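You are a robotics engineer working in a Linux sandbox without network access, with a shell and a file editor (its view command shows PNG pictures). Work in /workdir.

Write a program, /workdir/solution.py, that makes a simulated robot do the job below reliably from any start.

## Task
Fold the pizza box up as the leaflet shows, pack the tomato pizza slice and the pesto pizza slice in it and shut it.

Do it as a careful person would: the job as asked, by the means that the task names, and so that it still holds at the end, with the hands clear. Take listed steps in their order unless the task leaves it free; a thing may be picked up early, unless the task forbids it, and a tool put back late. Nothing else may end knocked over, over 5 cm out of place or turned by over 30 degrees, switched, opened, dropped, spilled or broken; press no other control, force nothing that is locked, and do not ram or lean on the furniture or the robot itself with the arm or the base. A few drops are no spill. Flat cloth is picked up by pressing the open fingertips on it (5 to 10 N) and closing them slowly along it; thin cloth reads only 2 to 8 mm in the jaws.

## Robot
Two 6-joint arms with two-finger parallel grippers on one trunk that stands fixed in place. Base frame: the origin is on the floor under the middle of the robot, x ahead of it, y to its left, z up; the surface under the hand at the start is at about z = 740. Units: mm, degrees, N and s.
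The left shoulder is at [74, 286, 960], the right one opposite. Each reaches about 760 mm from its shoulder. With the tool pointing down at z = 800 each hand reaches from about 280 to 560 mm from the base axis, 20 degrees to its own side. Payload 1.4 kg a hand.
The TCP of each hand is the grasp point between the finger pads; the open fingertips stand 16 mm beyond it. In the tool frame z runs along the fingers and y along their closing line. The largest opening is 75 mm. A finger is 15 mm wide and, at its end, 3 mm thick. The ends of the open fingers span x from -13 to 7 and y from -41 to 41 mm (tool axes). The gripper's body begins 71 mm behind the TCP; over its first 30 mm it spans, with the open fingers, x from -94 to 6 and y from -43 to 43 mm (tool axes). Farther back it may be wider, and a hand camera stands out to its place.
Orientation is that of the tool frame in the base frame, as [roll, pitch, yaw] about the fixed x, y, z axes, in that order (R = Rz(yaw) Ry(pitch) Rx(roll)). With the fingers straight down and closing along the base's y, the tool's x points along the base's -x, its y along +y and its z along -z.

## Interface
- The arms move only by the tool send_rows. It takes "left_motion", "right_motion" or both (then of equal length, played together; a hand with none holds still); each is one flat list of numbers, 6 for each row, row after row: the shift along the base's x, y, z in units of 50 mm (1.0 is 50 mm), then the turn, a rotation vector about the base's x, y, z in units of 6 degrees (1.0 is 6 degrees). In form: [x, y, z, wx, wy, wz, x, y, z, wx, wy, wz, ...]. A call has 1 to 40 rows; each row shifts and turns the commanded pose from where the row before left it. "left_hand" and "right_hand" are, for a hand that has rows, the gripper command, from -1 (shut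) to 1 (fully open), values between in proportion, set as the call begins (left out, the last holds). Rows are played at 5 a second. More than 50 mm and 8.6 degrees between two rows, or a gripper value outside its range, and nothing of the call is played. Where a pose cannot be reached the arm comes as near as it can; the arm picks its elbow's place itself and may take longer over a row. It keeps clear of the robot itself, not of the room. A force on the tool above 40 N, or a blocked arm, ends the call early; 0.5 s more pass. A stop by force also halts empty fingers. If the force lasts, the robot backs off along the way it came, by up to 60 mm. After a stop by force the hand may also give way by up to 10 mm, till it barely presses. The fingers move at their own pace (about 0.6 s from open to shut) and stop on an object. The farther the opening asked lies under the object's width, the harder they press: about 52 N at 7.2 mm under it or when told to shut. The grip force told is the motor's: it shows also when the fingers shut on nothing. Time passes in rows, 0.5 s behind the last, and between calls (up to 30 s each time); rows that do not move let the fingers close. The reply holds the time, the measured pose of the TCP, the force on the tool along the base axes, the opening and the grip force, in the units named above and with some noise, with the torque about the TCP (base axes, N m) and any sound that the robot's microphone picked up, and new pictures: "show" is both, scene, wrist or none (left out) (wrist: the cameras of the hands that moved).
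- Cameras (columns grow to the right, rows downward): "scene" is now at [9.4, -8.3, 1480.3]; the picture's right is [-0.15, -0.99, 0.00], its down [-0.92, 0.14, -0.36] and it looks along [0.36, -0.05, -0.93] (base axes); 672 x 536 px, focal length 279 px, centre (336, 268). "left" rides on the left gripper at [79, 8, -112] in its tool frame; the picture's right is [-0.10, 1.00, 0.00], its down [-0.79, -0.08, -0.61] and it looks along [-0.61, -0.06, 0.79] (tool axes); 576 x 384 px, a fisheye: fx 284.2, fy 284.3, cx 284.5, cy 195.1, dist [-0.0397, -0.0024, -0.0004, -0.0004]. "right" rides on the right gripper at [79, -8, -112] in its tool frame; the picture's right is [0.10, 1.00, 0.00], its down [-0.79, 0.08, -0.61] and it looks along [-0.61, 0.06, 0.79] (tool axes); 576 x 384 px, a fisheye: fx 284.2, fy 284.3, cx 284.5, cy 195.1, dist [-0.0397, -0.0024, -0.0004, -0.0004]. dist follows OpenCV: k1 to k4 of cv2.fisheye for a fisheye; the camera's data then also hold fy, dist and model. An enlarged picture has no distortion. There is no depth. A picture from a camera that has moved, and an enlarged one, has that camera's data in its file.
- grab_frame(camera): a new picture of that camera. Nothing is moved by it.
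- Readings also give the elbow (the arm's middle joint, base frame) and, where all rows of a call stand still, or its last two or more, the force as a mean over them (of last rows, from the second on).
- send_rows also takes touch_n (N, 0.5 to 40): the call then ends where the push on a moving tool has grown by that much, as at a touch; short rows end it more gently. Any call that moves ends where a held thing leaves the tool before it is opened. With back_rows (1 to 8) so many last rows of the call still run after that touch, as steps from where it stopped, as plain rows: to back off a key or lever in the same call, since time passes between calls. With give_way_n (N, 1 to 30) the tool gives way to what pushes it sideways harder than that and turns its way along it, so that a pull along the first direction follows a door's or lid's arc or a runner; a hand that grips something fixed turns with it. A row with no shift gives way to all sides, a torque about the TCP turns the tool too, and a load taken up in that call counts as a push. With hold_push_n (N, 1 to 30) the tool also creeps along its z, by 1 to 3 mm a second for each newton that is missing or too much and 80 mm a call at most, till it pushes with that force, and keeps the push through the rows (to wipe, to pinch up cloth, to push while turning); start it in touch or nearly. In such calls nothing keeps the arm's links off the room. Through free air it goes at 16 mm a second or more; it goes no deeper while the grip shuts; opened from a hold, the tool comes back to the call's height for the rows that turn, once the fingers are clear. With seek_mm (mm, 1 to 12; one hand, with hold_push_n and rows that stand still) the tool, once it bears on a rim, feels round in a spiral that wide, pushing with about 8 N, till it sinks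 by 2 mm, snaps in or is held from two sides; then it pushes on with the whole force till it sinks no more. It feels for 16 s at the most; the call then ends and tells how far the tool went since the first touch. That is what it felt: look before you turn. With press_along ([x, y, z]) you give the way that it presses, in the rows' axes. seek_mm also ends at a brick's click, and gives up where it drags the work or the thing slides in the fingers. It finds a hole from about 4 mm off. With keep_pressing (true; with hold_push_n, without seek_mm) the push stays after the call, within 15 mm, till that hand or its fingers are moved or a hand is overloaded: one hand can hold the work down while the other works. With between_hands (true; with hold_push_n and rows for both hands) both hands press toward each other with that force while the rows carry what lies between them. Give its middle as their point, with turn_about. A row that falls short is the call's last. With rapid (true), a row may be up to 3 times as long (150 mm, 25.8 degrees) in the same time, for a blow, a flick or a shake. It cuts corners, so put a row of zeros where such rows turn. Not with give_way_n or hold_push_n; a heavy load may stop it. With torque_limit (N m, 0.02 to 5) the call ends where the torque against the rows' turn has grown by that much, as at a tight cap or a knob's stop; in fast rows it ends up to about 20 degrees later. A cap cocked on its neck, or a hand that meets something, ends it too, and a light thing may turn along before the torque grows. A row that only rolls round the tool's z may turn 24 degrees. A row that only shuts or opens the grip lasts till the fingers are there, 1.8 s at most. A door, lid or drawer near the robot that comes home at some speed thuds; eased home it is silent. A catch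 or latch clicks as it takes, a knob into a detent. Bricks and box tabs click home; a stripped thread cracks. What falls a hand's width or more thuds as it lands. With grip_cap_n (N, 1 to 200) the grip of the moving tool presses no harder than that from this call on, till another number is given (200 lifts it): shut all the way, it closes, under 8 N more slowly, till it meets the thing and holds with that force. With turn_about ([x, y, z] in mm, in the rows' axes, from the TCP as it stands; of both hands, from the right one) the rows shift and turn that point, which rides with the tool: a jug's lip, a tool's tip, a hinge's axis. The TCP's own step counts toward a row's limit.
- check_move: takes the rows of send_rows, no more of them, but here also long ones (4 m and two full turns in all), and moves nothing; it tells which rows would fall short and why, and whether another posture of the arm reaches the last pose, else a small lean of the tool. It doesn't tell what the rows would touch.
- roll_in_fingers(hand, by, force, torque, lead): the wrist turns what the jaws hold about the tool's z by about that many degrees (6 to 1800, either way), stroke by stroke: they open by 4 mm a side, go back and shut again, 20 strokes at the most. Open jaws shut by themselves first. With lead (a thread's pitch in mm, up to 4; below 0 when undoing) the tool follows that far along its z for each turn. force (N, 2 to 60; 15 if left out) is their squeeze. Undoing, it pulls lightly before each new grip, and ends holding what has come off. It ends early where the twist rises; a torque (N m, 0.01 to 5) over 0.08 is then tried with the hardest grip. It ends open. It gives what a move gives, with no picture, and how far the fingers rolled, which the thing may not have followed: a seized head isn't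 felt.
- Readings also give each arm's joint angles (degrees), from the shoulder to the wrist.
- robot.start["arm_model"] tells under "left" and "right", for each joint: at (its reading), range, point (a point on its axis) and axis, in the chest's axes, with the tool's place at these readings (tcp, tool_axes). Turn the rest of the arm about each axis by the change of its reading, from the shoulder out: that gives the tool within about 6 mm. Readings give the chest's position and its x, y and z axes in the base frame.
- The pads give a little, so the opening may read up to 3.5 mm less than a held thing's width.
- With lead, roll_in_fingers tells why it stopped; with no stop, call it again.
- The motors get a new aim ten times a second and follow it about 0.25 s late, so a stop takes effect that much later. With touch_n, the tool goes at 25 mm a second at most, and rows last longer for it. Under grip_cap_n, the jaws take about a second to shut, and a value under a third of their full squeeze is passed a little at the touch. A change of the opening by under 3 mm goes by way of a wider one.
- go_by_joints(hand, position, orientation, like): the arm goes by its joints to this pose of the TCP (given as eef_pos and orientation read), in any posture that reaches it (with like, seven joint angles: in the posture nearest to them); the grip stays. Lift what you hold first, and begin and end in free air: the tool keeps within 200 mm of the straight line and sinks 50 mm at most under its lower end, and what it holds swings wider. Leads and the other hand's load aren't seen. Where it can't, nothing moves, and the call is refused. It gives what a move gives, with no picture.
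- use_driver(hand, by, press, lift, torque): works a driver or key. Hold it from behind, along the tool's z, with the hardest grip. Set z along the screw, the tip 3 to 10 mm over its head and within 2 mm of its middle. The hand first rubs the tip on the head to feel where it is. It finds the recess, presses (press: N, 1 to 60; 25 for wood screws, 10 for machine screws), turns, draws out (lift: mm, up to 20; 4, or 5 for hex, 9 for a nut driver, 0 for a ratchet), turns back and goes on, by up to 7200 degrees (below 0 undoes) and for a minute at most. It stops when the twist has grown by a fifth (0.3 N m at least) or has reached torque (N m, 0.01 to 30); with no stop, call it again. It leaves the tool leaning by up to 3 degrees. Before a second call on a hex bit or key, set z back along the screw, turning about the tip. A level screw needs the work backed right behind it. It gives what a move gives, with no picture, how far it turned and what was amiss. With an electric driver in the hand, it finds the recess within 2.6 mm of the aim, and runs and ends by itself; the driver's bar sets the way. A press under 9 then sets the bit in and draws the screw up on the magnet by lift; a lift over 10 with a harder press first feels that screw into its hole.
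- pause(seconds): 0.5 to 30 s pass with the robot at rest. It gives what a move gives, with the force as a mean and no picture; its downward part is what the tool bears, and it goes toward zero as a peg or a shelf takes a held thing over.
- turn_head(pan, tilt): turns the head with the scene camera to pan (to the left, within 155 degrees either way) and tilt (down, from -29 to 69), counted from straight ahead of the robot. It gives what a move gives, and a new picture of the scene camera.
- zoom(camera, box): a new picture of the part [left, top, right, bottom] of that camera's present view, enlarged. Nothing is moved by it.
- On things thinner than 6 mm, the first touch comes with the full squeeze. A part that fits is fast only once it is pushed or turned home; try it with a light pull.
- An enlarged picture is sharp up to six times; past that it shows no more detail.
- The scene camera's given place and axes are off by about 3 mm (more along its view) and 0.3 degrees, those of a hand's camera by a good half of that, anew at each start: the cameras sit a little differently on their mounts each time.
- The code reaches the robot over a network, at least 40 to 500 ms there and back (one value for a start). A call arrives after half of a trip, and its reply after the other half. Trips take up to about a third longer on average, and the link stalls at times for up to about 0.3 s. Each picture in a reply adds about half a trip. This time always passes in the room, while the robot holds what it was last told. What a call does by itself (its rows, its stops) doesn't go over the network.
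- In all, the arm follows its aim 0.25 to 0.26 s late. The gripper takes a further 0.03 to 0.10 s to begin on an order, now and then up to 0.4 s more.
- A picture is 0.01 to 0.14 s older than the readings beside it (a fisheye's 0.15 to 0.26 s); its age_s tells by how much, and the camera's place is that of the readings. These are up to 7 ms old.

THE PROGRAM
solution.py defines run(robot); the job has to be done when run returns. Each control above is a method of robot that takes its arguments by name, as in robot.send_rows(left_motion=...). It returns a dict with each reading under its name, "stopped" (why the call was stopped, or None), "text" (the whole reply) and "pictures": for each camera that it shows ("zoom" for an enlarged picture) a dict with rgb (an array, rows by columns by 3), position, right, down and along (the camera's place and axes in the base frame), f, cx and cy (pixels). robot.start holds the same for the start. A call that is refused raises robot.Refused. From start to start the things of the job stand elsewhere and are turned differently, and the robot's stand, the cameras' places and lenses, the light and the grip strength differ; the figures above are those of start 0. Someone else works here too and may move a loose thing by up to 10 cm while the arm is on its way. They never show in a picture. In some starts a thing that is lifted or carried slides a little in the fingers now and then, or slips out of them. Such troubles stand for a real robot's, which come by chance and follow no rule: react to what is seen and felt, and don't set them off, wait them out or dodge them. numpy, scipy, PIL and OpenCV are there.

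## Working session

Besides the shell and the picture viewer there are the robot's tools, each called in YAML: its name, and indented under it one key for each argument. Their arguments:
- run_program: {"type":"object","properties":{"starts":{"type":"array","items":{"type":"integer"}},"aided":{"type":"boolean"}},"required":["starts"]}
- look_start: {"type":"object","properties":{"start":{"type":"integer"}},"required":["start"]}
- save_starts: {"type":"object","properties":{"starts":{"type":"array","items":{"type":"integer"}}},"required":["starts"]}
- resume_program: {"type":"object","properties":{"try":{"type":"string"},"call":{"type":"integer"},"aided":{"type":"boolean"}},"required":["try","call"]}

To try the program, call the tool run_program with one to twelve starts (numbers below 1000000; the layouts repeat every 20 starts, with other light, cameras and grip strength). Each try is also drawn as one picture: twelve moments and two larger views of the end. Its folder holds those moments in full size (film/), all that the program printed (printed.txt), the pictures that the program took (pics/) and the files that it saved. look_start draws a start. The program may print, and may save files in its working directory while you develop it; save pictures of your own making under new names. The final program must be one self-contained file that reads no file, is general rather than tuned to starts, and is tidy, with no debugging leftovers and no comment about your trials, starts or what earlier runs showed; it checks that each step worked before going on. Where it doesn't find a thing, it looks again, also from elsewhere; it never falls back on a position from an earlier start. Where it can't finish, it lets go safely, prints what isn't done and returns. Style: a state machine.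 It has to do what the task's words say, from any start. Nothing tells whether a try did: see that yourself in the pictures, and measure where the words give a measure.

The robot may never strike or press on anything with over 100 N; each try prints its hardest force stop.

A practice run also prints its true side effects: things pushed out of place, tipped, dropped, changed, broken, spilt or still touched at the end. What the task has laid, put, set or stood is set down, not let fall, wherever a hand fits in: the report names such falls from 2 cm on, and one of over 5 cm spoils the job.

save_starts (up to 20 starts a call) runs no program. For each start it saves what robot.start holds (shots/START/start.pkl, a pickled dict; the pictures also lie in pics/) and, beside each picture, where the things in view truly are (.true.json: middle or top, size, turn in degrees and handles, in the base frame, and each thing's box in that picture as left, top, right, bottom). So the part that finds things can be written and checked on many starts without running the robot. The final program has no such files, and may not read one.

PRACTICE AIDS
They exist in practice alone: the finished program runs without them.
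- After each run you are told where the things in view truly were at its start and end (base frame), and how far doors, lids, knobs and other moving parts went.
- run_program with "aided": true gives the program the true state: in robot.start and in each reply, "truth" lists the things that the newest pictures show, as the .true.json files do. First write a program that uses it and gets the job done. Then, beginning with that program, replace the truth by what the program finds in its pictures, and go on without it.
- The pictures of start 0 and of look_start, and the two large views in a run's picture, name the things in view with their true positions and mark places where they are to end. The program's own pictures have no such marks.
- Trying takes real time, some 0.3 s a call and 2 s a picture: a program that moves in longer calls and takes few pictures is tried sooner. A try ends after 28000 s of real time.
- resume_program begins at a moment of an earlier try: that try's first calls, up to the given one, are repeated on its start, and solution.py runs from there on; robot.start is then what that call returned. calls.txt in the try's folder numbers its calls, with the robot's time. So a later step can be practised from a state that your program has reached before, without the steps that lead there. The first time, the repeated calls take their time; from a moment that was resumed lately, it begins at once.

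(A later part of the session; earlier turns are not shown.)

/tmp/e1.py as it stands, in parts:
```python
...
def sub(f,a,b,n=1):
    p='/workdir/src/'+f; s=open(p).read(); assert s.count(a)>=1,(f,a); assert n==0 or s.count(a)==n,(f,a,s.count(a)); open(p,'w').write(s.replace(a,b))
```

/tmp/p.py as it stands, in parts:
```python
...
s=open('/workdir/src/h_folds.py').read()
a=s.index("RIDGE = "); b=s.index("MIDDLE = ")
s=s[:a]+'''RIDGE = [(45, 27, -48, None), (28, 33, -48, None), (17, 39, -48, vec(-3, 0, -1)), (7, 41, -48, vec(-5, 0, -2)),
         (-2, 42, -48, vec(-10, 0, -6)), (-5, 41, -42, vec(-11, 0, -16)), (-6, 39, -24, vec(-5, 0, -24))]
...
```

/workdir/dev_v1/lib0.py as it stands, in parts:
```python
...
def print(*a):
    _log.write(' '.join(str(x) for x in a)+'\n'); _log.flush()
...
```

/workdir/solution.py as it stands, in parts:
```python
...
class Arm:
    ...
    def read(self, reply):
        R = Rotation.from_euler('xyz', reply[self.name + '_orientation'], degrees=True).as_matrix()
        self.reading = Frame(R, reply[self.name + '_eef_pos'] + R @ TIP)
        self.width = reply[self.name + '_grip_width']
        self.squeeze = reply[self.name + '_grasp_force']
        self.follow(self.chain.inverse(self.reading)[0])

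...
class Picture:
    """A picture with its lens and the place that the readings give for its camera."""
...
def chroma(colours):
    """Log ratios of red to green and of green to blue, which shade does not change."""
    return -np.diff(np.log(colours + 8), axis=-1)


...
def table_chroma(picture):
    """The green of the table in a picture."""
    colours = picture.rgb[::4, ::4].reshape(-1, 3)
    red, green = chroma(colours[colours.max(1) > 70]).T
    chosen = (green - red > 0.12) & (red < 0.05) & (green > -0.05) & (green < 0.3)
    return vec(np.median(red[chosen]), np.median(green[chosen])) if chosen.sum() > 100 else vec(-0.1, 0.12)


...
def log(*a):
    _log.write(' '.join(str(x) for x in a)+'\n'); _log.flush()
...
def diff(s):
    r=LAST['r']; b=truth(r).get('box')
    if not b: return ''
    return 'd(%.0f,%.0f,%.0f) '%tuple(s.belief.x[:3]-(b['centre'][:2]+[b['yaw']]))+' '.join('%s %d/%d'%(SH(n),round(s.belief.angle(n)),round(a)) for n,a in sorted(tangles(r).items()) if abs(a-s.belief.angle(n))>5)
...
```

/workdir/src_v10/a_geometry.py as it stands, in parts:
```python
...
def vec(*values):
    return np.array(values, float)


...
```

View /workdir/m.png

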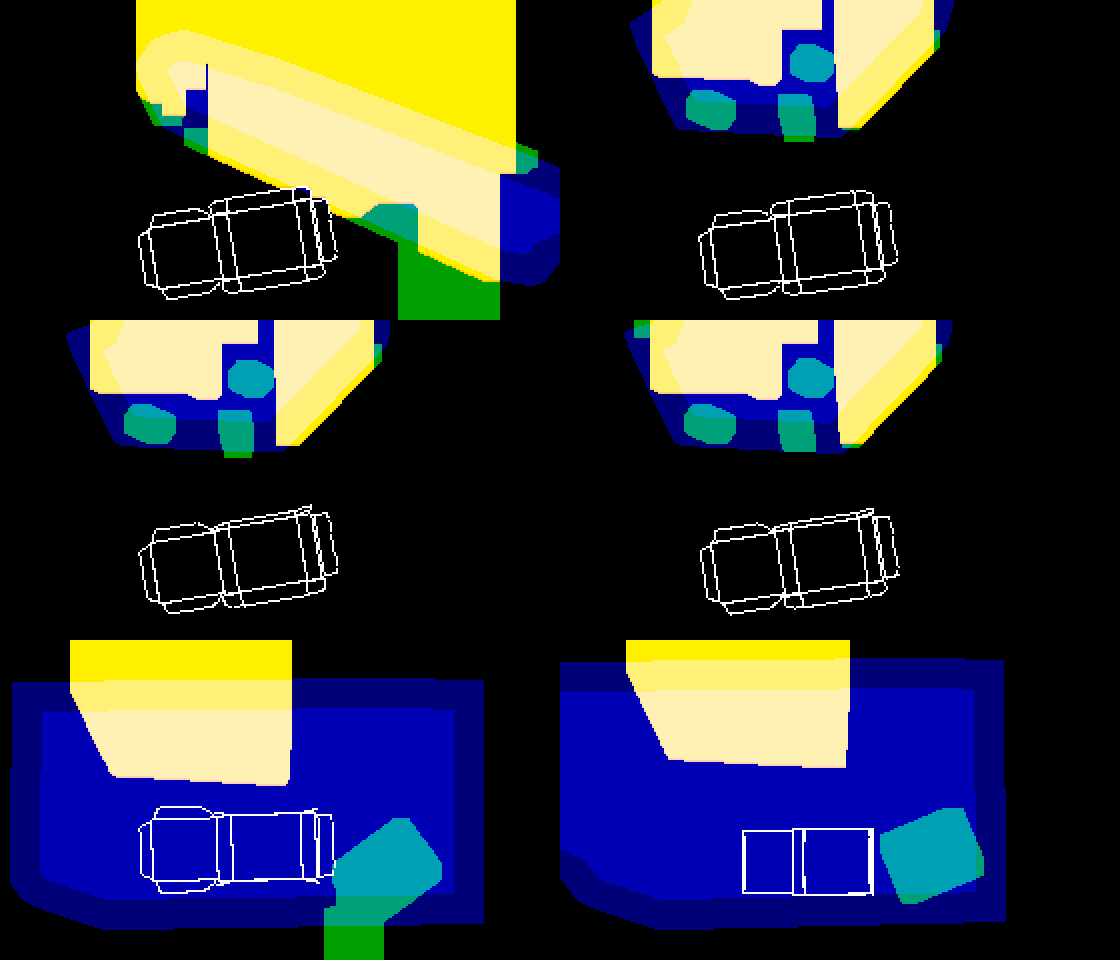

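View /workdir/runs/101_start69/film.png

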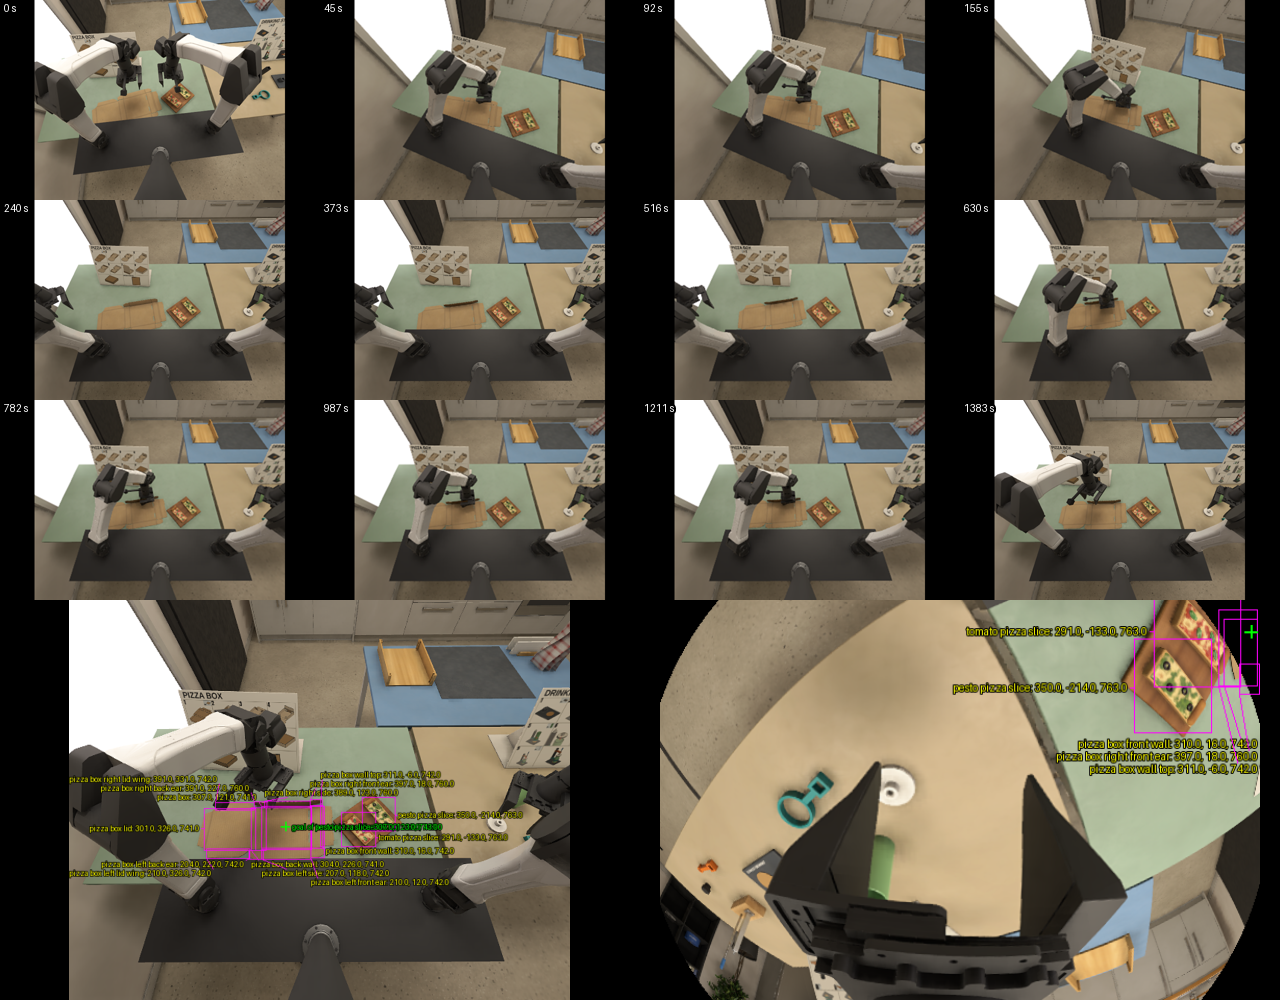

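```bash
cd /workdir; cat src/d_sight.py
```

```text
# --------------------------------------------------------------------------- seeing


class Picture:
    """A picture with its lens and the place that the readings give for its camera."""

    def __init__(self, data):
        self.data = data
        self.frame = Frame(np.array([data['right'], data['down'], data['along']]).T,
                           np.array(data['position']))
        self.rgb = cv2.GaussianBlur(data['rgb'].astype(np.float32), (0, 0), 0.8)
        self.size = vec(*self.rgb.shape[1::-1])
        self.focal = vec(data['f'], data.get('fy', data['f']))
        self.centre = vec(data['cx'], data['cy'])
        self.fisheye = data.get('model') == 'fisheye'

    def stretch(self, angle):
        return 1 + sum(k * angle ** (2 * i + 2) for i, k in enumerate(self.data['dist']))

    def project(self, points):
        """Pixels of points given in the camera's frame."""
        if not self.fisheye:
            return points[..., :2] / np.maximum(points[..., 2:], 1) * self.focal + self.centre
        radius = np.linalg.norm(points[..., :2], axis=-1, keepdims=True) + 1e-9
        angle = np.arctan2(radius, points[..., 2:])
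        return points[..., :2] / radius * angle * self.stretch(angle) * self.focal + self.centre

    def rays(self, pixels):
        flat_ = (pixels - self.centre) / self.focal
        if not self.fisheye:
            return unit(np.concatenate([flat_, np.ones_like(flat_[..., :1])], -1))
        radius = np.linalg.norm(flat_, axis=-1, keepdims=True) + 1e-9
        angle = radius
        for _ in range(4):
            angle = radius / self.stretch(angle)
        return np.concatenate([flat_ / radius * np.sin(angle), np.cos(angle)], -1)

    def shows(self, pixels, border=3):
        return ((pixels > border) & (pixels < self.size - 1 - border)).all(-1)

    def sample(self, pixels):
        """Colours at pixels; black outside the picture."""
        grid = pixels.reshape(len(pixels), -1, 2).astype(np.float32)
        colours = cv2.remap(self.rgb, grid, None, cv2.INTER_LINEAR, borderValue=0)
        return colours.reshape(pixels.shape[:-1] + (3,))


def image_normals(view, points, along, outward):
    """Pixels of edge points, and the unit normals of the edges there, pointing outward."""
    pixels = view(points)
    normals = unit((view(points + 0.3 * along) - pixels)[:, ::-1] * (1, -1))
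    side = np.sign(((view(points + 0.3 * outward) - pixels) * normals).sum(1))
    return pixels, normals * side[:, None]


def find_lens_shift(picture, tool, width):
    """How far a hand's camera sits from its given place, from the outline of the fingers."""
    rows = []
    for side in (-1, 1):
        for f in np.linspace(0.05, 1, 10):
            rows.append([(6, side * (width / 2 + 3 + 4.1 * f), -1 - 23 * f), (0, side * 0.18, -1), side * Y])
            rows.append([(-6 - 16 * f, side * (width / 2 + 0.2 - 0.45 * f), -1 - 23 * f), (-0.7, 0, -1), -side * Y])
        rows += [[(6, side * (width / 2 + y), -0.2), Y, Z] for y in (1.2, 1.5, 1.8)]
    points, along, outward = np.array(rows, float).transpose(1, 0, 2)
    to_camera = picture.frame.inverse() * tool
    shift = np.zeros(3)
    for reach in (12, 6, 3, 2):
        def view(p):
            return picture.project(to_camera(p - shift))
        pixels, normals = image_normals(view, points, along, outward)
        steps = np.arange(-reach - 1, reach + 1.1, 0.25)
        light = picture.sample(pixels[:, None] + normals[:, None] * steps[:, None]).mean(2)
        rise = (light[:, 8:] - light[:, :-8]) * (light[:, :-8] < 90)
        peak = rise.max(1)
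        near = np.abs(np.arange(rise.shape[1]) - rise.argmax(1)[:, None]) < 8
        mass = np.maximum(rise - 0.6 * peak[:, None], 0) * near
        offset = mass @ steps[4:-4] / (mass.sum(1) + 1e-9)
        slope = np.stack([((view(points - 0.1 * v) - pixels) * normals).sum(1) * 10 for v in np.eye(3)], 1)
        change = np.zeros(3)
        for i in range(5):
            weight = (peak > 10) / (1 + ((offset - slope @ change) / max(0.4, reach / 3 / (1 + i))) ** 2)
            change = np.linalg.solve(slope.T @ (slope * weight[:, None]) + 0.02 * np.eye(3),
                                     slope.T @ (weight * offset) - 0.02 * shift)
        shift = shift + change
    return shift


def chroma(colours):
    """Log ratios of red to green and of green to blue, which shade does not change."""
    return -np.diff(np.log(colours + 8), axis=-1)


def redness(colours):
    return chroma(colours[..., :2])[..., 0]


def table_chroma(picture):
    """The green of the table in a picture."""
    colours = picture.rgb[::4, ::4].reshape(-1, 3)
    red, green = chroma(colours[colours.max(1) > 70]).T
    chosen = (green - red > 0.12) & (red < 0.05) & (green > -0.05) & (green < 0.3)
    return vec(np.median(red[chosen]), np.median(green[chosen])) if chosen.sum() > 100 else vec(-0.1, 0.12)


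class Palette:
    """Tells card from table in one camera's pictures, by the ratio of red to green."""

    def __init__(self, picture):
        self.table = float(table_chroma(picture)[0])
        self.card = self.table + 0.28

    def level(self, colours):
        """1 for the card's hue, -1 for the table's."""
        return (2 * redness(colours) - self.card - self.table) / (self.card - self.table)

    def classes(self, colours):
        """1 for card, -1 for table, 0 for anything else."""
        level, lit = self.level(colours), colours.max(-1) > 50
        return lit * (((level > 0.35) & (level < 3)).astype(int) - ((level < -0.5) & (level > -2.2)))


class Fit(namedtuple('Fit', 'x P index agree judged')):
    def good(self, share):
        return self.agree.sum() >= max(30, share * self.judged.sum())


FAR, NEAR = (36, 22, 12, 6, 3, 3), (14, 8, 4, 3)
PLACE, ANGLES = slice(0, 4), slice(4, 18)
OFFSETS = {'left': slice(18, 27), 'right': slice(27, 36), 'scene': slice(36, 42)}


class Belief:
    """Kalman estimate of the box's place, its crease angles and each camera's errors."""

    def __init__(self, arms, pictures):
        self.arms, self.room, self.finished = arms, None, set()
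        self.x = np.r_[0, 0, 0, 740, np.zeros(38)]
        self.P = np.diag(np.r_[300, 300, 90, 1, [0.3] * 14, [0] * 18, [3] * 3, [0.3] * 3] ** 2)
        for hand, arm in arms.items():
            self.x[OFFSETS[hand]], self.P[OFFSETS[hand], OFFSETS[hand]] = arm.chain.usual_errors()
        self.palettes = {name: Palette(pictures[name]) for name in OFFSETS}

    @property
    def box(self):
        return flat(*self.x[PLACE])

    def angle(self, name):
        return self.x[4 + CREASES.index(name)]

    def doubt(self, name):
        k = 4 + CREASES.index(name)
        return math.sqrt(self.P[k, k])

    def expect(self, name, angle, doubt):
        """Forget what was known of a crease and start from a guess."""
        k = 4 + CREASES.index(name)
        self.P[k], self.P[:, k] = 0, 0
        self.x[k], self.P[k, k] = angle, doubt ** 2

    def finish(self, name, angle=None):
        """Takes a crease to be folded for good."""
        self.expect(name, self.angle(name) if angle is None else angle, 1.5)
        self.finished.add(name)

    def loosen(self, part, doubts):
        self.P[part, part] += np.eye(part.stop - part.start) * np.square(doubts)

    def unsettle(self, names, doubt):
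        self.loosen(ANGLES, [doubt * (name in names and name not in self.finished) for name in CREASES])

    def panel(self, name):
        return panel_frames(self.x[ANGLES])[NAMES.index(name)]

    def edges(self):
        """Points along the panels' edges, in the box frame."""
        R, t = (np.array(part)[PATTERN.owner] for part in zip(*panel_frames(self.x[ANGLES])))
        return np.einsum('nij,nj->ni', R, PATTERN.points) + t

    def chain(self, hand):
        return self.arms[hand].chain.corrected(self.x[OFFSETS[hand]])

    def tool(self, hand):
        return self.chain(hand).forward(self.arms[hand].links())[0]

    def camera(self, name, picture, x):
        """The camera's true frame, and its twist (turn, shift at the origin) per unit of error."""
        errors = x[OFFSETS[name]]
        if name == 'scene':
            frame = Frame(turn_matrix(errors[3:]) @ picture.frame.R, picture.frame.t + errors[:3])
            turns = np.r_[np.zeros((3, 3)), np.radians(np.eye(3))]
            return frame, turns, np.r_[np.eye(3), np.cross(frame.t, turns[3:])]
        arm = self.arms[name]
        tool, axes, points = arm.chain.corrected(errors).forward(arm.links())
        mount = arm.reading.inverse() * picture.frame
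        turns = np.r_[np.radians(axes), np.zeros((3, 3))]
        return tool * Frame(mount.R, mount.t + arm.lens_shift), turns, np.r_[np.cross(points, turns[:6]), np.eye(3)]

    def over_table(self, eye, rays):
        """Which rays end on the bare table."""
        ground = eye + rays * (self.x[3] - eye[2]) / np.minimum(rays[:, 2:], -1e-6)
        return self.room.bare(ground) if self.room else np.ones(len(rays), bool)

    def outline(self, name, picture, x):
        """The model's edge points that the camera sees, in the box frame, and what lies behind."""
        frames = panel_frames(x[ANGLES])
        to_camera = self.camera(name, picture, x)[0].inverse() * flat(*x[PLACE])
        eye = to_camera.inverse().t
        R, t = (np.array(part)[PATTERN.owner] for part in zip(*frames))
        local = np.einsum('nji,nj->ni', R, eye - t) - PATTERN.points
        facing = (local * PATTERN.outward).sum(1) > 0
        own = PATTERN.points + Z * (HALF * np.sign(local[:, 2]) * np.where(facing, -1, 1))[:, None]
        points = np.einsum('nij,nj->ni', R, own) + t
        seen = to_camera(points)
        k = np.flatnonzero(picture.shows(picture.project(seen)) & (seen[:, 2] > 20))
        points, rays = points[k], points[k] - eye
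        along, outward = (np.einsum('nij,nj->ni', R[k], v[k]) for v in (PATTERN.along, PATTERN.outward))
        aside = unit(np.cross(rays, along))
        aside *= np.sign((aside * outward).sum(1))[:, None]
        distance = np.linalg.norm(rays, axis=1)
        beside = [rays + d * aside for d in (-0.7, 1, 1 + 5 * distance[:, None] / picture.focal[0])]
        reach, _ = PATTERN.cast(frames, eye, np.concatenate(beside), np.tile(PATTERN.owner[k], 3))
        gap = (reach.reshape(3, -1) - 1) * distance
        keep = (gap[0] > -2) & (gap[1:].min(0) > 8)
        on_table = np.isinf(gap[1:]).all(0)
        keep &= on_table | np.isfinite(gap[1:]).all(0)
        return k[keep], own[k][keep], along[keep], aside[keep], facing[k][keep], on_table[keep]

    def linearise(self, name, picture, x, index, own, normals):
        """Where edge points fall along their image normals, and its slope to the state."""
        frames, box = panel_frames(x[ANGLES]), flat(*x[PLACE])
        camera, turns, shifts = self.camera(name, picture, x)
        owner = PATTERN.owner[index]
        R, t = (np.array(part)[owner] for part in zip(*frames))
        points = box(np.einsum('nij,nj->ni', R, own) + t)
        to_camera = camera.inverse()

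        def across(p):
            return (picture.project(to_camera(p)) * normals).sum(1)

        value = across(points)
        pull = np.stack([across(points + 0.1 * v) - value for v in np.eye(3)], 1) * 10
        moment = np.cross(points, pull)
        slope = np.zeros((len(points), len(x)))
        slope[:, [0, 1, 3]] = pull
        slope[:, 2] = np.radians(np.cross(points - box.t, pull)[:, 2])
        hinges = [(box * f, PANELS[c]) for f, c in zip(frames[1:], CREASES)]
        axes = np.radians([f.R @ p.axis for f, p in hinges])
        pivots = np.array([f(p.hinge) for f, p in hinges])
        slope[:, ANGLES] = (moment @ axes.T + pull @ np.cross(pivots, axes).T) * PATTERN.carries[owner]
        slope[:, OFFSETS[name]] = -(moment @ turns.T + pull @ shifts.T)
        return value, slope, points

    def find_edges(self, name, picture, pixels, normals, reach):
        """Where card gives way to table along each normal: offset, found, and judgeable."""
        palette = self.palettes[name]
        steps = np.arange(-reach - 3, reach + 3.1, 0.5)
        colours = picture.sample(pixels[:, None] + normals[:, None] * steps[:, None])
        kind = palette.classes(colours)
        tint = colours[..., 0] - colours[..., 1] * math.exp((palette.card + palette.table) / 2)
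        drop = tint[:, 4:-8] - tint[:, 8:-4]
        score = drop * ((kind[:, :-12] == 1) & (kind[:, 12:] == -1))
        best = np.clip((score / (1 + (steps[6:-6] / reach) ** 2)).argmax(1), 1, score.shape[1] - 2)
        before, peak, after = (drop[np.arange(len(best)), best + d] for d in (-1, 0, 1))
        fine = np.clip(0.5 * (before - after) / np.minimum(before - 2 * peak + after, -1e-6), -1, 1)
        found = score[np.arange(len(best)), best] > 4
        return steps[6:-6][best] + 0.5 * fine, found, (kind[:, 0] != 0) & (kind[:, -1] != 0)

    def fit(self, name, picture, start=None, reaches=FAR, free=()):
        """Best state for a picture, its covariance, and which edge points agree. Free parts keep near the start."""
        x = (self.x if start is None else start).copy()
        mean, prior = np.where(np.isin(np.arange(len(x)), free), x, self.x), np.linalg.inv(self.P)
        for reach in reaches:
            index, own, along, aside, facing, on_table = self.outline(name, picture, x)
            index, own, along, aside, facing = (v[on_table] for v in (index, own, along, aside, facing))
            if len(index) < 10:
                return Fit(self.x, self.P, index, np.zeros(len(index), bool), np.zeros(len(index), bool))
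            box, to_camera = flat(*x[PLACE]), self.camera(name, picture, x)[0].inverse()
            points = self.linearise(name, picture, x, index, own, np.zeros(2))[2]
            pixels, normals = image_normals(lambda p: picture.project(to_camera(p)), points,
                                            along @ box.R.T, aside @ box.R.T)
            offset, found, judged = self.find_edges(name, picture, pixels, normals, reach)
            goal = (pixels * normals).sum(1) + offset
            for i in range(3):
                value, slope, _ = self.linearise(name, picture, x, index, own, normals)
                miss, spread = goal - value, max(0.7, reach / 4 / (1 + i / 2))
                weight = found * np.where(facing, 0.1, 0.3) / (spread * (1 + (miss / spread) ** 2)) ** 2
                information = slope.T @ (slope * weight[:, None]) + prior
                x = x + np.linalg.solve(information, slope.T @ (weight * miss) - prior @ (x - mean))
        agree = found & (np.abs(miss) < 1.5)
        eye = to_camera.inverse().t
        return Fit(x, np.linalg.inv(information), index, agree, judged & self.over_table(eye, points - eye) | agree)

    def search(self, name, picture, radius, turns):
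        """The state with the box moved to where its silhouette best matches the picture."""
        cell, x = 2.5, self.x.copy()
        camera, box = self.camera(name, picture, x)[0], self.box

        def grid(half):
            steps = np.arange(-round(half / cell), round(half / cell) + 1) * cell
            return np.stack([*np.meshgrid(steps, steps + 70), np.full((len(steps),) * 2, HALF)], -1)

        seen = camera.inverse()(box(grid(300 + radius)))
        kind = self.palettes[name].classes(picture.sample(picture.project(seen))) * (seen[..., 2] > 20)
        kind, points, eye = kind.astype(np.float32), grid(300), box.inverse()(camera.t)
        which = PATTERN.cast(panel_frames(x[ANGLES]), eye, points.reshape(-1, 3) - eye)[1]
        shape = (which >= 0).reshape(points.shape[:2]).astype(np.float32)
        band = np.ones((11, 11), np.uint8)
        template = 2 * shape - 0.8 * cv2.erode(shape, band) - cv2.dilate(shape, band)
        middle, best = (len(shape) - 1) / 2, (-np.inf,)
        for yaw in turns:
            spin = cv2.getRotationMatrix2D((middle, middle), -float(yaw), 1)
            turned = cv2.warpAffine(template, spin, template.shape)
            score = (3 * cv2.matchTemplate(kind, turned, cv2.TM_CCORR)
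                     - cv2.matchTemplate(np.abs(kind), np.abs(turned), cv2.TM_CCORR))
            _, peak, _, where = cv2.minMaxLoc(score)
            best = max(best, (peak, yaw, where))
        moved = box * flat(*(np.array(best[2]) - (len(score) - 1) / 2) * cell, 0) * swing(70 * Y, Z, best[1])
        x[:3] = *moved.t[:2], x[2] + best[1]
        return x

    def mismatch(self, name, picture, x):
        """How many sampled pixels show card where the state has table, or the reverse."""
        pixels = np.stack(np.meshgrid(*(np.arange(2, size - 2, 4.0) for size in picture.size)), -1).reshape(-1, 2)
        kind = self.palettes[name].classes(picture.sample(pixels[None])[0])
        camera, box = self.camera(name, picture, x)[0], flat(*x[PLACE])
        rays = picture.rays(pixels) @ camera.R.T
        used = (kind != 0) & self.over_table(camera.t, rays)
        which = PATTERN.cast(panel_frames(x[ANGLES]), box.inverse()(camera.t), rays[used] @ box.R)[1]
        return int(((which >= 0) != (kind[used] > 0)).sum())

    def decide(self, name, picture, guesses):
        """Starts from the one of several guesses at some creases that best matches a picture."""
        def misfit(guess):
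            x = self.x.copy()
            x[[ANGLES.start + CREASES.index(crease) for crease in guess]] = list(guess.values())
            return self.mismatch(name, picture, x)

        for crease, angle in min(guesses, key=misfit).items():
            self.expect(crease, angle, 8)

    def settle(self, name, picture, fit):
        """Tries other angles for each crease in doubt. In a tie an ear is as expected, any other panel lower."""
        def misfit(x):
            return self.mismatch(name, picture, x) + abs(x[k] - self.x[k] * ('ear' in crease)) / 15

        for k, crease in enumerate(CREASES, ANGLES.start):
            if self.doubt(crease) > 15:
                angles = range(-52, 121, 7) if 'ear' in crease else range(0, 121, 10)
                starts = [np.where(np.arange(len(fit.x)) == k, angle, fit.x) for angle in angles]
                changes = (-25, 25) if fit.good(0.9) else (-65, -45, -25, 25, 50)
                fits = [self.fit(name, picture, fit.x + fit.P[k] / fit.P[k, k] * change, NEAR) for change in changes]
                fits += [self.fit(name, picture, start, NEAR, [k]) for start in sorted(starts, key=misfit)[:2]]
                fit = min(fit, *fits, key=lambda f: misfit(f.x))
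        return fit

    def find(self, name, picture, middle):
        """Looks for the box all round a place, turned any way."""
        x, P = self.x.copy(), self.P.copy()
        self.x[:3] = middle
        self.x = self.search(name, picture, 260, range(-180, 180, 4))
        self.P[:3], self.P[:, :3] = 0, 0
        self.loosen(PLACE, [10, 10, 4, 0])
        fit = self.update(name, picture)
        if fit is None:
            self.x, self.P = x, P
        return fit

    def update(self, name, picture, share=0.65):
        """Takes in a picture. Returns the fit, or None if less than a share of the box's outline is found in it."""
        bent = [crease for crease in CREASES if abs(self.angle(crease)) > 3 and name != 'scene']
        self.unsettle(bent, 1.5)
        known = self.P.copy()
        fit = self.settle(name, picture, self.fit(name, picture))
        if not fit.good(0.88):
            self.unsettle(bent, 10)
            self.loosen(OFFSETS[name], 0.5)
            self.loosen(PLACE, [3, 3, 1, 0])
            fit = max(fit, self.fit(name, picture), key=lambda f: f.agree.sum() - 8 * (f is not fit))
        if not fit.good(share):
            start = self.search(name, picture, 130, range(-36, 37, 3))
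            fit = self.fit(name, picture, start, NEAR)
            if not fit.good(share) or (fit.x - self.x) @ np.linalg.solve(self.P, fit.x - self.x) > 30:
                self.loosen(PLACE, [60, 60, 20, 0])
                fit = self.fit(name, picture, start, NEAR)
            fit = self.settle(name, picture, fit)
        self.P = known
        if not fit.good(share):
            return None
        self.x, self.P = fit.x, fit.P
        return fit
```

```bash
cd /workdir; cat > t/tc.py <<'E'
# table colour: what table_chroma gives against the colour sampled on the true table
import sys,os,pickle,glob,json
import numpy as np
os.chdir('/tmp/smoke')
exec(compile(open('/workdir/solution.py').read(),'solution.py','exec'),globals())
def load(p):
    d=json.load(open(p[:-4]+'.json')); d['rgb']=cv2.imread(p)[...,::-1].copy(); return Picture(d)
if __name__=='__main__':
  for p in sys.argv[1:]:
    pic=load('/workdir/'+p); colours=pic.rgb[::4,::4].reshape(-1,3); red,green=chroma(colours[colours.max(1)>70]).T
    ch=(green-red>0.12)&(red<0.05)&(green>-0.05)&(green<0.3)
    print(p,np.round(table_chroma(pic),2).tolist(),ch.sum())
E
cat runs/101_start69/pics/000_scene.json | head -c 600; echo; python3 t/tc.py runs/101_start69/pics/00{0,4,5,6}_scene.png runs/101_start69/pics/000_{left,right}.png; python3 - <<'E'
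import cv2,numpy as np
ims=[cv2.imread('/workdir/runs/101_start69/pics/%s.png'%n) for n in ('004_scene','000_left')]
for im in ims:
    f=cv2.GaussianBlur(im[...,::-1].astype(np.float32),(0,0),2); c=-np.diff(np.log(f+8),axis=-1)
    for (x,y) in ([(100,280),(110,230),(320,200),(330,230),(200,180),(480,330),(250,310),(470,150),(120,480)] if im.shape[0]>400 else [(100,100),(200,60),(450,100),(300,180),(480,200),(60,200)]):
        print((x,y),f[y,x].round(),c[y,x].round(2)); cv2.circle(im,(x,y),4,(0,0,255),1)
ims[1]=cv2.copyMakeBorder(ims[1],0,536-384,0,0,0)
cv2.imwrite('/workdir/m.png',np.hstack(ims))
E
```

```text
{"position": [10.8, -6.3, 1481.1], "right": [-0.11, -0.9939, 0.0], "down": [-0.9204, 0.1019, -0.3774], "along": [0.3751, -0.0415, -0.926], "f": 289.9, "cx": 336.0, "cy": 268.0, "age_s": 0.107}
runs/101_start69/pics/000_scene.png [0.01, 0.14] 6489
runs/101_start69/pics/004_scene.png [-0.03, 0.14] 5968
runs/101_start69/pics/005_scene.png [0.01, 0.14] 8134
runs/101_start69/pics/006_scene.png [0.01, 0.14] 6149
runs/101_start69/pics/000_left.png [-0.1, 0.16] 4391
runs/101_start69/pics/000_right.png [-0.05, 0.18] 4044
(100, 280) [131. 155. 136.] [-0.16  0.12]
(110, 230) [133. 158. 138.] [-0.16  0.13]
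(320, 200) [144. 170. 151.] [-0.16  0.12]
(330, 230) [146. 171. 152.] [-0.15  0.11]
(200, 180) [147. 150. 138.] [-0.02  0.08]
(480, 330) [138. 164. 143.] [-0.16  0.13]
(250, 310) [156. 138. 100.] [0.12 0.3 ]
(470, 150) [116. 153. 181.] [-0.26 -0.16]
(120, 480) [31. 32. 32.] [-0.03  0.02]
(100, 100) [134. 103.  66.] [0.24 0.41]
(200, 60) [150. 123.  85.] [0.18 0.34]
(450, 100) [142. 153. 128.] [-0.07  0.17]
(300, 180) [141. 156. 131.] [-0.1   0.16]
(480, 200) [112. 124. 105.] [-0.1   0.16]
(60, 200) [141. 154. 131.] [-0.09  0.16]
```

View /workdir/m.png

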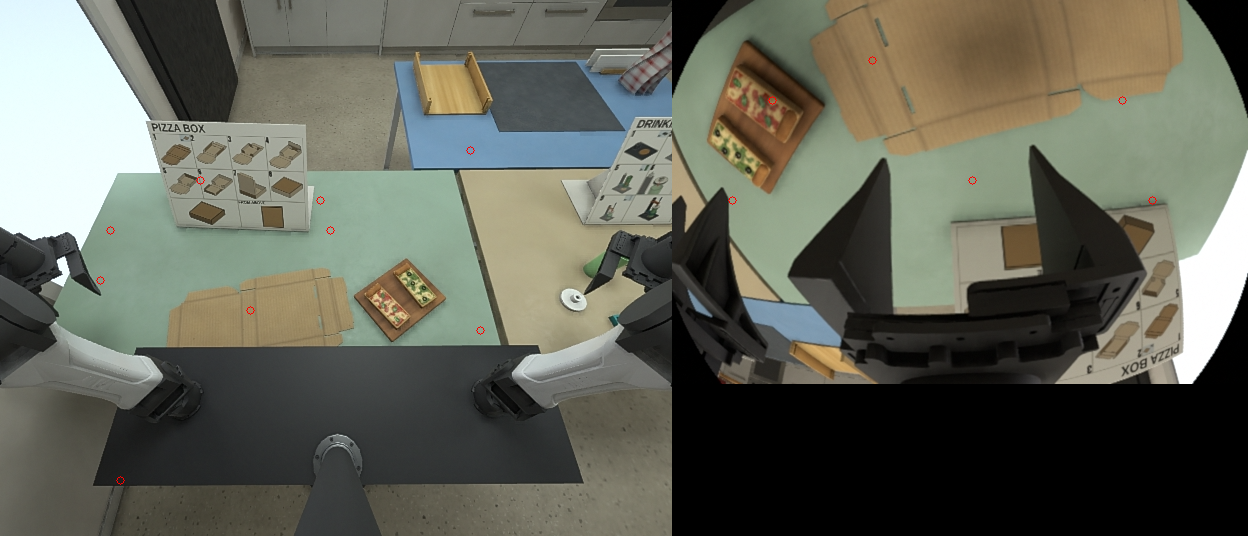

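```bash
cd /workdir; cat > t/tc2.py <<'E'
exec(open('/workdir/t/tc.py').read().split("if __name__")[0])
def new(picture):
    colours = picture.rgb[::4, ::4].reshape(-1, 3)
    red, green = chroma(colours[colours.max(1) > 70]).T
    greenness = (green - red) * ((red < 0.05) & (red>-0.3) & (green > -0.05) & (green < 0.3))
    top=np.sort(greenness)[-len(colours) // 40]
    chosen = greenness > max(0.12, top - 0.08)
    return (vec(np.median(red[chosen]), np.median(green[chosen])) if chosen.sum() > 100 else vec(-0.1, 0.12)),chosen.sum()
seen={}
for d in sorted(glob.glob('/workdir/runs/0[5-9]*_*')+glob.glob('/workdir/runs/10*')):
    if os.path.exists(d+'/pics/000_scene.png') and len(glob.glob(d+'/pics/*'))>40: seen[int(d.split('start')[1])]=d
for k,d in sorted(seen.items()):
    o='%3d'%k; flag=False
    for c in('scene','left','right'):
        fs=sorted(glob.glob(d+'/pics/*_%s.png'%c))[:2]; P=[load(f) for f in fs]
        old=[table_chroma(p) for p in P]; nw=[new(p) for p in P]
        o+=' | '+' '.join('%5.2f>%5.2f'%(a[0],b[0][0]) for a,b in zip(old,nw))+' n%4d'%nw[0][1]
        flag|=np.ptp([a[0] for a in old]+[b[0][0] for b in nw])>0.035
    if flag: print(o)
print(len(seen))
E
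python3 t/tc2.py
```

```text
 41 | -0.09>-0.09 -0.09>-0.09 n2998 | -0.11>-0.12 -0.11>-0.11 n4412 |  0.04>-0.14 -0.14>-0.14 n2124
 69 |  0.01>-0.16 -0.03>-0.16 n2015 | -0.10>-0.10 -0.10>-0.10 n4295 | -0.05>-0.05 -0.05>-0.05 n4031
65
```

```bash
cd /workdir; python3 - <<'E'
exec(open('/tmp/e1.py').read())
sub('d_sight.py','''    """The green of the table in a picture."""
''','''    """The green of the table: the greenest of the large patches in a picture."""
''')
sub('d_sight.py','''    chosen = (green - red > 0.12) & (red < 0.05) & (green > -0.05) & (green < 0.3)
''','''    greenness = (green - red) * ((red > -0.3) & (red < 0.05) & (green > -0.05) & (green < 0.3))
    chosen = greenness > max(0.12, np.percentile(greenness, 97.5) - 0.08)
''')
E
sh V 101_start61 308 335 front,top,inner | grep -v "let_go\|views" | cut -c1-150; sh V 101_start61 348 373 front,top,inner | grep -v "let_go\|views" | cut -c1-150;  sh V 101_start61 390 411 front,top,inner | grep -v "let_go\|views" | cut -c1-150
```

```text
308 travel l[2 35 70] w0.1 g40 F[0 1 3] W1 T(378,114,0,-10,0) top=15
 LOOK left 157/165 d(2,9,1)
309 press_down l[-2 36 9] w0.1 g40 F[0 1 3] W0 T(378,114,0,-10,0) top=15
310 press_down l[-4 39 -2] w0.1 g40 F[0 1 -18] W20 T(378,114,0,-10,0) top=15
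311 anchor l[-4 39 -2] w0.1 g39 F[0 1 -18] W20 T(378,114,0,-10,0) top=15
312 travel l[-4 39 -2] w0.1 g40 F[0 1 -18] W19 r[-2 -181 47] w0.0 g41 F[0 1 -1] W0 T(378,114,0,-10,0) top=15
 LOOK right 179/191 d(-2,2,-0)
313 roll_front l[-4 39 -2] w0.1 g40 F[0 1 -18] W18 r[0 -161 2] w0.0 g42 F[0 2 -2] W3 T(378,114,0,-10,0) top=15
314 roll_front l[-4 39 -2] w0.1 g40 F[0 1 -18] W20 r[1 -161 2] w0.0 g41 F[0 2 -2] W1 T(378,114,0,-10,0) top=15
315 roll_front l[-4 39 -2] w0.1 g40 F[0 1 -18] W19 r[-1 -157 6] w0.0 g41 F[-1 2 0] W2 T(378,114,0,-10,0) top=17
316 roll_front l[-4 39 -2] w0.1 g40 F[0 1 -18] W20 r[-1 -147 26] w0.0 g41 F[0 3 1] W4 T(378,114,0,-10,0) front=9 inner=6 top=30
317 roll_front l[-4 39 -2] w0.1 g39 F[0 1 -18] W19 r[-1 -133 42] w0.0 g40 F[0 4 0] W3 T(378,114,0,-10,0) front=17 inner=10 top=39
318 roll_front l[-4 39 -2] w0.1 g39 F[0 1 -18] W20 r[0 -132 43] w35.6 g0 F[0 3 0] W2 T(378,114,0,-10,0) front=36 inner=11 top=47
319 roll_front l[-4 39 -2] w0.1 g40 F[0 1 -18] W19 r[1 -111 55] w36.2 g0 F[0 3 0] W3 T(378,115,0,-10,0) front=64 inner=6 top=36
320 roll_front l[-4 39 -2] w0.1 g40 F[0 1 -18] W20 r[1 -98 55] w36.2 g0 F[0 2 -1] W2 T(378,115,0,-10,0) front=75 inner=6 top=36
321 roll_front l[-4 39 -2] w0.1 g40 F[0 1 -18] W19 r[1 -86 54] w36.2 g0 F[0 1 -1] W2 T(378,115,0,-10,0) front=87 inner=6 top=36
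322 roll_front l[-4 39 -2] w0.1 g40 F[0 0 -18] W19 r[0 -80 52] w36.2 g0 F[0 2 -3] W3 T(378,115,0,-10,0) front=91 inner=8 top=43
323 roll_front l[-4 39 -2] w0.1 g40 F[0 1 -18] W18 r[0 -76 47] w36.2 g0 F[0 1 -4] W6 T(378,115,0,-10,0) front=91 inner=11 top=57
324 roll_front l[-4 39 -2] w0.1 g39 F[0 1 -18] W20 r[1 -74 41] w36.2 g0 F[0 0 -5] W6 T(378,115,0,-10,0) front=91 inner=12 top=74
325 roll_front l[-4 39 -2] w0.1 g40 F[0 1 -18] W20 r[1 -75 33] w35.9 g0 F[0 0 -7] W5 T(378,115,0,-10,0) front=91 inner=13 top=82
326 roll_front l[-4 39 -2] w0.1 g40 F[0 1 -18] W18 r[0 -77 22] w35.9 g0 F[0 0 -9] W7 T(378,115,0,-10,0) front=91 inner=21 top=98
327 pinch_front l[-4 39 -2] w0.1 g40 F[0 1 -18] W20 r[2 -75 21] w28.2 g1 F[0 0 -7] W7 T(378,115,0,-10,0) front=91 inner=24 top=98
328 pinch_front l[-4 39 -2] w0.1 g40 F[0 1 -18] W19 r[2 -76 -2] w28.5 g2 F[0 -1 -7] W6 T(378,115,0,-10,0) front=91 inner=49 top=98
329 pinch_front l[-4 39 -2] w0.1 g39 F[0 0 -18] W20 r[1 -76 5] w30.1 g22 F[0 0 -1] W1 T(378,115,0,-10,0) front=83 inner=121 top=6
330 roll_front l[-4 39 -2] w0.1 g40 F[0 0 -18] W20 r[1 -75 6] w66.3 g0 F[0 0 -1] W1 T(378,115,0,-10,0) front=52 inner=61 top=26
331 rise l[-4 39 -2] w0.1 g40 F[0 0 -18] W20 r[2 -74 106] w66.3 g0 F[0 0 1] W1 T(378,115,0,-10,0) front=52 inner=61 top=28
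 LOOK right 121/134 d(-5,3,-0) top 54/28
348 travel l[-2 36 70] w0.0 g39 F[0 2 4] W0 T(390,97,0,0,0) front=52 inner=61 top=28
 LOOK left 183/191 d(-2,6,0)
349 press_down l[-3 33 9] w0.0 g39 F[0 1 2] W0 T(390,97,0,0,0) front=52 inner=61 top=28
350 press_down l[-6 37 -3] w0.0 g40 F[1 1 -16] W19 T(390,97,0,0,0) front=52 inner=61 top=28
351 travel l[-6 37 -3] w0.0 g39 F[1 1 -16] W18 r[-2 -94 67] w74.8 g0 F[0 0 0] W1 T(390,97,0,0,0) front=52 inner=61 top=28
 LOOK right 177/179 d(-3,4,0)
352 roll_front l[-6 37 -3] w0.0 g40 F[1 1 -16] W17 r[0 -86 34] w74.8 g0 F[0 0 0] W1 T(390,97,0,0,0) front=52 inner=61 top=28
353 roll_front l[-6 37 -3] w0.0 g40 F[1 1 -16] W19 r[-1 -82 40] w74.8 g0 F[0 -1 1] W1 T(390,97,0,0,0) front=52 inner=61 top=28
354 roll_front l[-6 37 -3] w0.0 g39 F[1 1 -16] W19 r[1 -75 46] w74.8 g0 F[0 0 1] W1 T(390,97,0,0,0) front=54 inner=61 top=28
355 roll_front l[-6 37 -3] w0.0 g40 F[1 1 -16] W18 r[0 -67 50] w74.8 g0 F[0 1 1] W3 T(390,97,0,0,0) front=69 inner=61 top=28
356 roll_front l[-6 37 -3] w0.0 g39 F[1 1 -16] W19 r[1 -67 49] w62.2 g1 F[0 1 1] W1 T(390,97,0,0,0) front=79 inner=61 top=28
357 roll_front l[-6 37 -3] w0.0 g39 F[1 1 -16] W19 r[-1 -65 47] w48.9 g0 F[0 1 1] W1 T(390,97,0,0,0) front=87 inner=61 top=28
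358 roll_front l[-6 37 -3] w0.0 g39 F[1 1 -16] W18 r[1 -68 45] w36.6 g0 F[0 2 0] W3 T(390,97,0,0,0) front=89 inner=61 top=28
359 roll_front l[-6 37 -3] w0.0 g39 F[1 1 -16] W18 r[3 -74 41] w29.5 g1 F[0 1 0] W3 T(390,97,0,0,0) front=88 inner=61 top=28
360 roll_front l[-6 37 -3] w0.0 g39 F[1 1 -16] W18 r[2 -78 39] w23.5 g0 F[0 1 -1] W4 T(390,97,0,0,0) front=86 inner=61 top=36
361 roll_front l[-6 37 -3] w0.0 g39 F[1 1 -16] W19 r[3 -78 34] w23.5 g0 F[0 1 -2] W3 T(390,97,0,0,0) front=86 inner=66 top=46
362 roll_front l[-6 37 -3] w0.0 g40 F[1 1 -16] W19 r[3 -78 30] w23.5 g1 F[0 0 -2] W2 T(390,97,0,0,0) front=85 inner=73 top=53
363 roll_front l[-6 37 -3] w0.0 g39 F[1 1 -16] W18 r[1 -76 24] w26.6 g0 F[0 0 -4] W2 T(390,97,0,0,0) front=84 inner=78 top=52
364 pinch_front l[-6 37 -3] w0.0 g39 F[1 1 -16] W19 r[1 -77 6] w27.9 g2 F[0 -1 -2] W4 T(390,97,0,0,0) front=87 inner=90 top=57
365 pinch_front l[-6 37 -3] w0.0 g39 F[1 1 -16] W18 r[1 -78 -4] w27.9 g1 F[0 -1 -6] W5 T(390,97,0,0,0) front=87 inner=91 top=56
366 pinch_front l[-6 37 -3] w0.0 g39 F[1 1 -16] W20 r[2 -76 1] w27.9 g2 F[0 0 1] W3 T(390,97,0,0,0) front=87 inner=90 top=56
367 pinch_front l[-6 37 -3] w0.0 g40 F[1 1 -16] W18 r[-1 -80 2] w8.2 g52 F[0 0 2] W2 T(390,97,0,0,0) front=90 inner=118 top=62
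368 pinch_front l[-6 37 -3] w0.0 g39 F[1 1 -16] W18 r[-1 -80 1] w8.7 g9 F[0 0 3] W1 T(390,97,0,0,0) front=90 inner=118 top=62
369 pinch_front l[-6 37 -2] w0.0 g39 F[1 1 -16] W17 r[0 -84 -5] w8.7 g9 F[0 -1 -15] W14 T(390,97,0,0,0) front=90 inner=117 top=63
370 pinch_front l[-6 37 -2] w0.0 g39 F[1 1 -16] W19 r[0 -83 -3] w8.7 g10 F[0 -1 -5] W5 T(390,97,0,0,0) front=90 inner=117 top=63
371 pinch_front l[-6 37 -2] w0.0 g40 F[1 1 -16] W19 r[0 -80 0] w18.6 g1 F[0 -1 2] W1 T(390,97,0,0,0) front=88 inner=102 top=63
372 roll_front l[-6 37 -2] w0.0 g40 F[1 1 -16] W18 r[-1 -78 -2] w66.3 g0 F[0 0 -1] W2 T(390,97,0,0,0) front=52 inner=68 top=38
373 rise l[-6 37 -2] w0.0 g40 F[1 1 -16] W20 r[-4 -75 105] w66.5 g0 F[0 0 3] W0 T(390,97,0,0,0) front=52 inner=68 top=38
 LOOK right 188/198 d(-3,6,0) inner 59/68 top 50/38
390 travel l[-2 35 70] w0.2 g40 F[0 1 3] W0 T(392,98,1,-20,0) front=52 inner=68 top=38
 LOOK left 150/156 d(-1,5,0) front 44/52 inner 54/68 top 53/38
391 press_down l[-4 35 8] w0.2 g39 F[-1 2 4] W3 T(392,98,1,-20,0) front=52 inner=68 top=38
392 press_down l[-8 37 -4] w0.2 g40 F[0 1 -17] W18 T(392,98,0,-20,0) front=52 inner=68 top=38
393 travel l[-8 37 -4] w0.2 g40 F[0 1 -17] W20 r[-3 -132 72] w0.0 g41 F[0 0 -1] W0 T(392,98,0,-20,0) front=52 inner=68 top=38
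 LOOK right 91/95 d(-2,5,0) inner 52/68 top 49/38
394 tuck_front l[-7 37 -3] w0.2 g40 F[0 1 -17] W19 r[-2 -131 28] w0.0 g40 F[0 0 -1] W1 T(392,98,0,-20,0) front=52 inner=68 top=38
395 tuck_front l[-7 37 -3] w0.2 g40 F[0 1 -17] W17 r[-2 -114 34] w0.0 g40 F[0 0 0] W4 T(392,98,0,-20,0) front=52 inner=68 top=38
396 tuck_front l[-7 37 -3] w0.2 g40 F[0 1 -17] W18 r[0 -99 43] w0.0 g40 F[0 0 1] W1 T(392,98,0,-20,0) front=69 inner=68 top=38
397 tuck_front l[-7 37 -3] w0.2 g40 F[0 1 -17] W19 r[0 -84 52] w0.0 g42 F[0 2 -1] W2 T(392,98,0,-20,0) front=79 inner=68 top=38
398 tuck_front l[-7 37 -3] w0.2 g40 F[0 1 -17] W18 r[-2 -62 58] w0.0 g41 F[0 0 0] W1 T(392,98,0,-20,0) front=52 inner=68 top=38
399 tuck_front l[-7 37 -3] w0.2 g40 F[0 1 -17] W19 r[-8 -70 37] w0.0 g41 F[0 0 -5] W4 T(392,98,0,-20,0) front=43 inner=79 top=44
400 tuck_front l[-7 37 -3] w0.2 g39 F[0 1 -17] W17 r[-10 -90 7] w0.0 g41 F[-1 -5 -7] W8 T(391,98,0,-20,0) inner=108 top=42
401 tuck_front l[-7 36 8] w0.2 g40 F[-1 3 4] W2 r[-15 -100 4] w0.0 g40 F[-1 -3 -7] W7 T(381,84,1,-21,0) inner=112 top=49
402 tuck_front l[-2 -35 16] w0.2 g40 F[-1 2 2] W2 r[-16 -101 4] w0.0 g41 F[-1 -3 -7] W9 T(381,84,1,-21,0) inner=112 top=49
403 tuck_front l[-2 -66 18] w0.2 g40 F[-1 2 2] W1 r[-16 -101 3] w0.0 g40 F[-1 -3 -7] W8 T(381,84,1,-21,0) inner=112 top=49
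404 tuck_front l[-5 -86 19] w0.2 g40 F[-2 -3 0] W5 r[-17 -103 3] w0.0 g40 F[-1 -3 -7] W10 T(380,82,1,-21,0) inner=112 top=49
405 tuck_front l[-6 -104 18] w0.2 g40 F[-3 -8 -2] W12 r[-23 -116 3] w0.0 g41 F[0 1 -13] W16 T(370,68,1,-20,0) inner=104 top=49
406 tuck_front l[-6 -104 17] w0.2 g40 F[-3 -8 -2] W10 r[-23 -117 3] w0.0 g41 F[0 0 -13] W14 T(370,68,1,-20,0) inner=104 top=50
407 tuck_front l[0 -36 20] w0.2 g40 F[-1 3 3] W1 r[-23 -117 3] w0.0 g40 F[0 0 -12] W11 T(370,68,1,-20,0) front=12 inner=68 top=37
408 tuck_front l[-1 41 58] w0.2 g40 F[-1 3 4] W1 r[-23 -117 3] w0.0 g41 F[0 0 -12] W11 T(370,68,1,-20,0) front=12 inner=68 top=37
409 tuck_front l[-1 41 58] w0.2 g40 F[-1 2 4] W0 r[-22 -116 0] w0.0 g40 F[1 2 -11] W12 T(370,68,1,-20,0) front=14 inner=68 top=37
410 tuck_front l[-1 41 58] w0.2 g39 F[-1 2 3] W1 r[-2 -81 37] w0.0 g41 F[0 0 1] W0 T(371,69,1,-20,0) front=14 inner=68 top=37
411 rise l[-1 41 59] w0.2 g40 F[-1 2 3] W0 r[-3 -81 103] w0.0 g40 F[0 0 2] W0 T(371,69,1,-20,0) front=14 inner=68 top=37
 LOOK right 130/133 d(-2,5,-0) front 22/14 fe+ 88/82 inner 5/68 top 15/37
```

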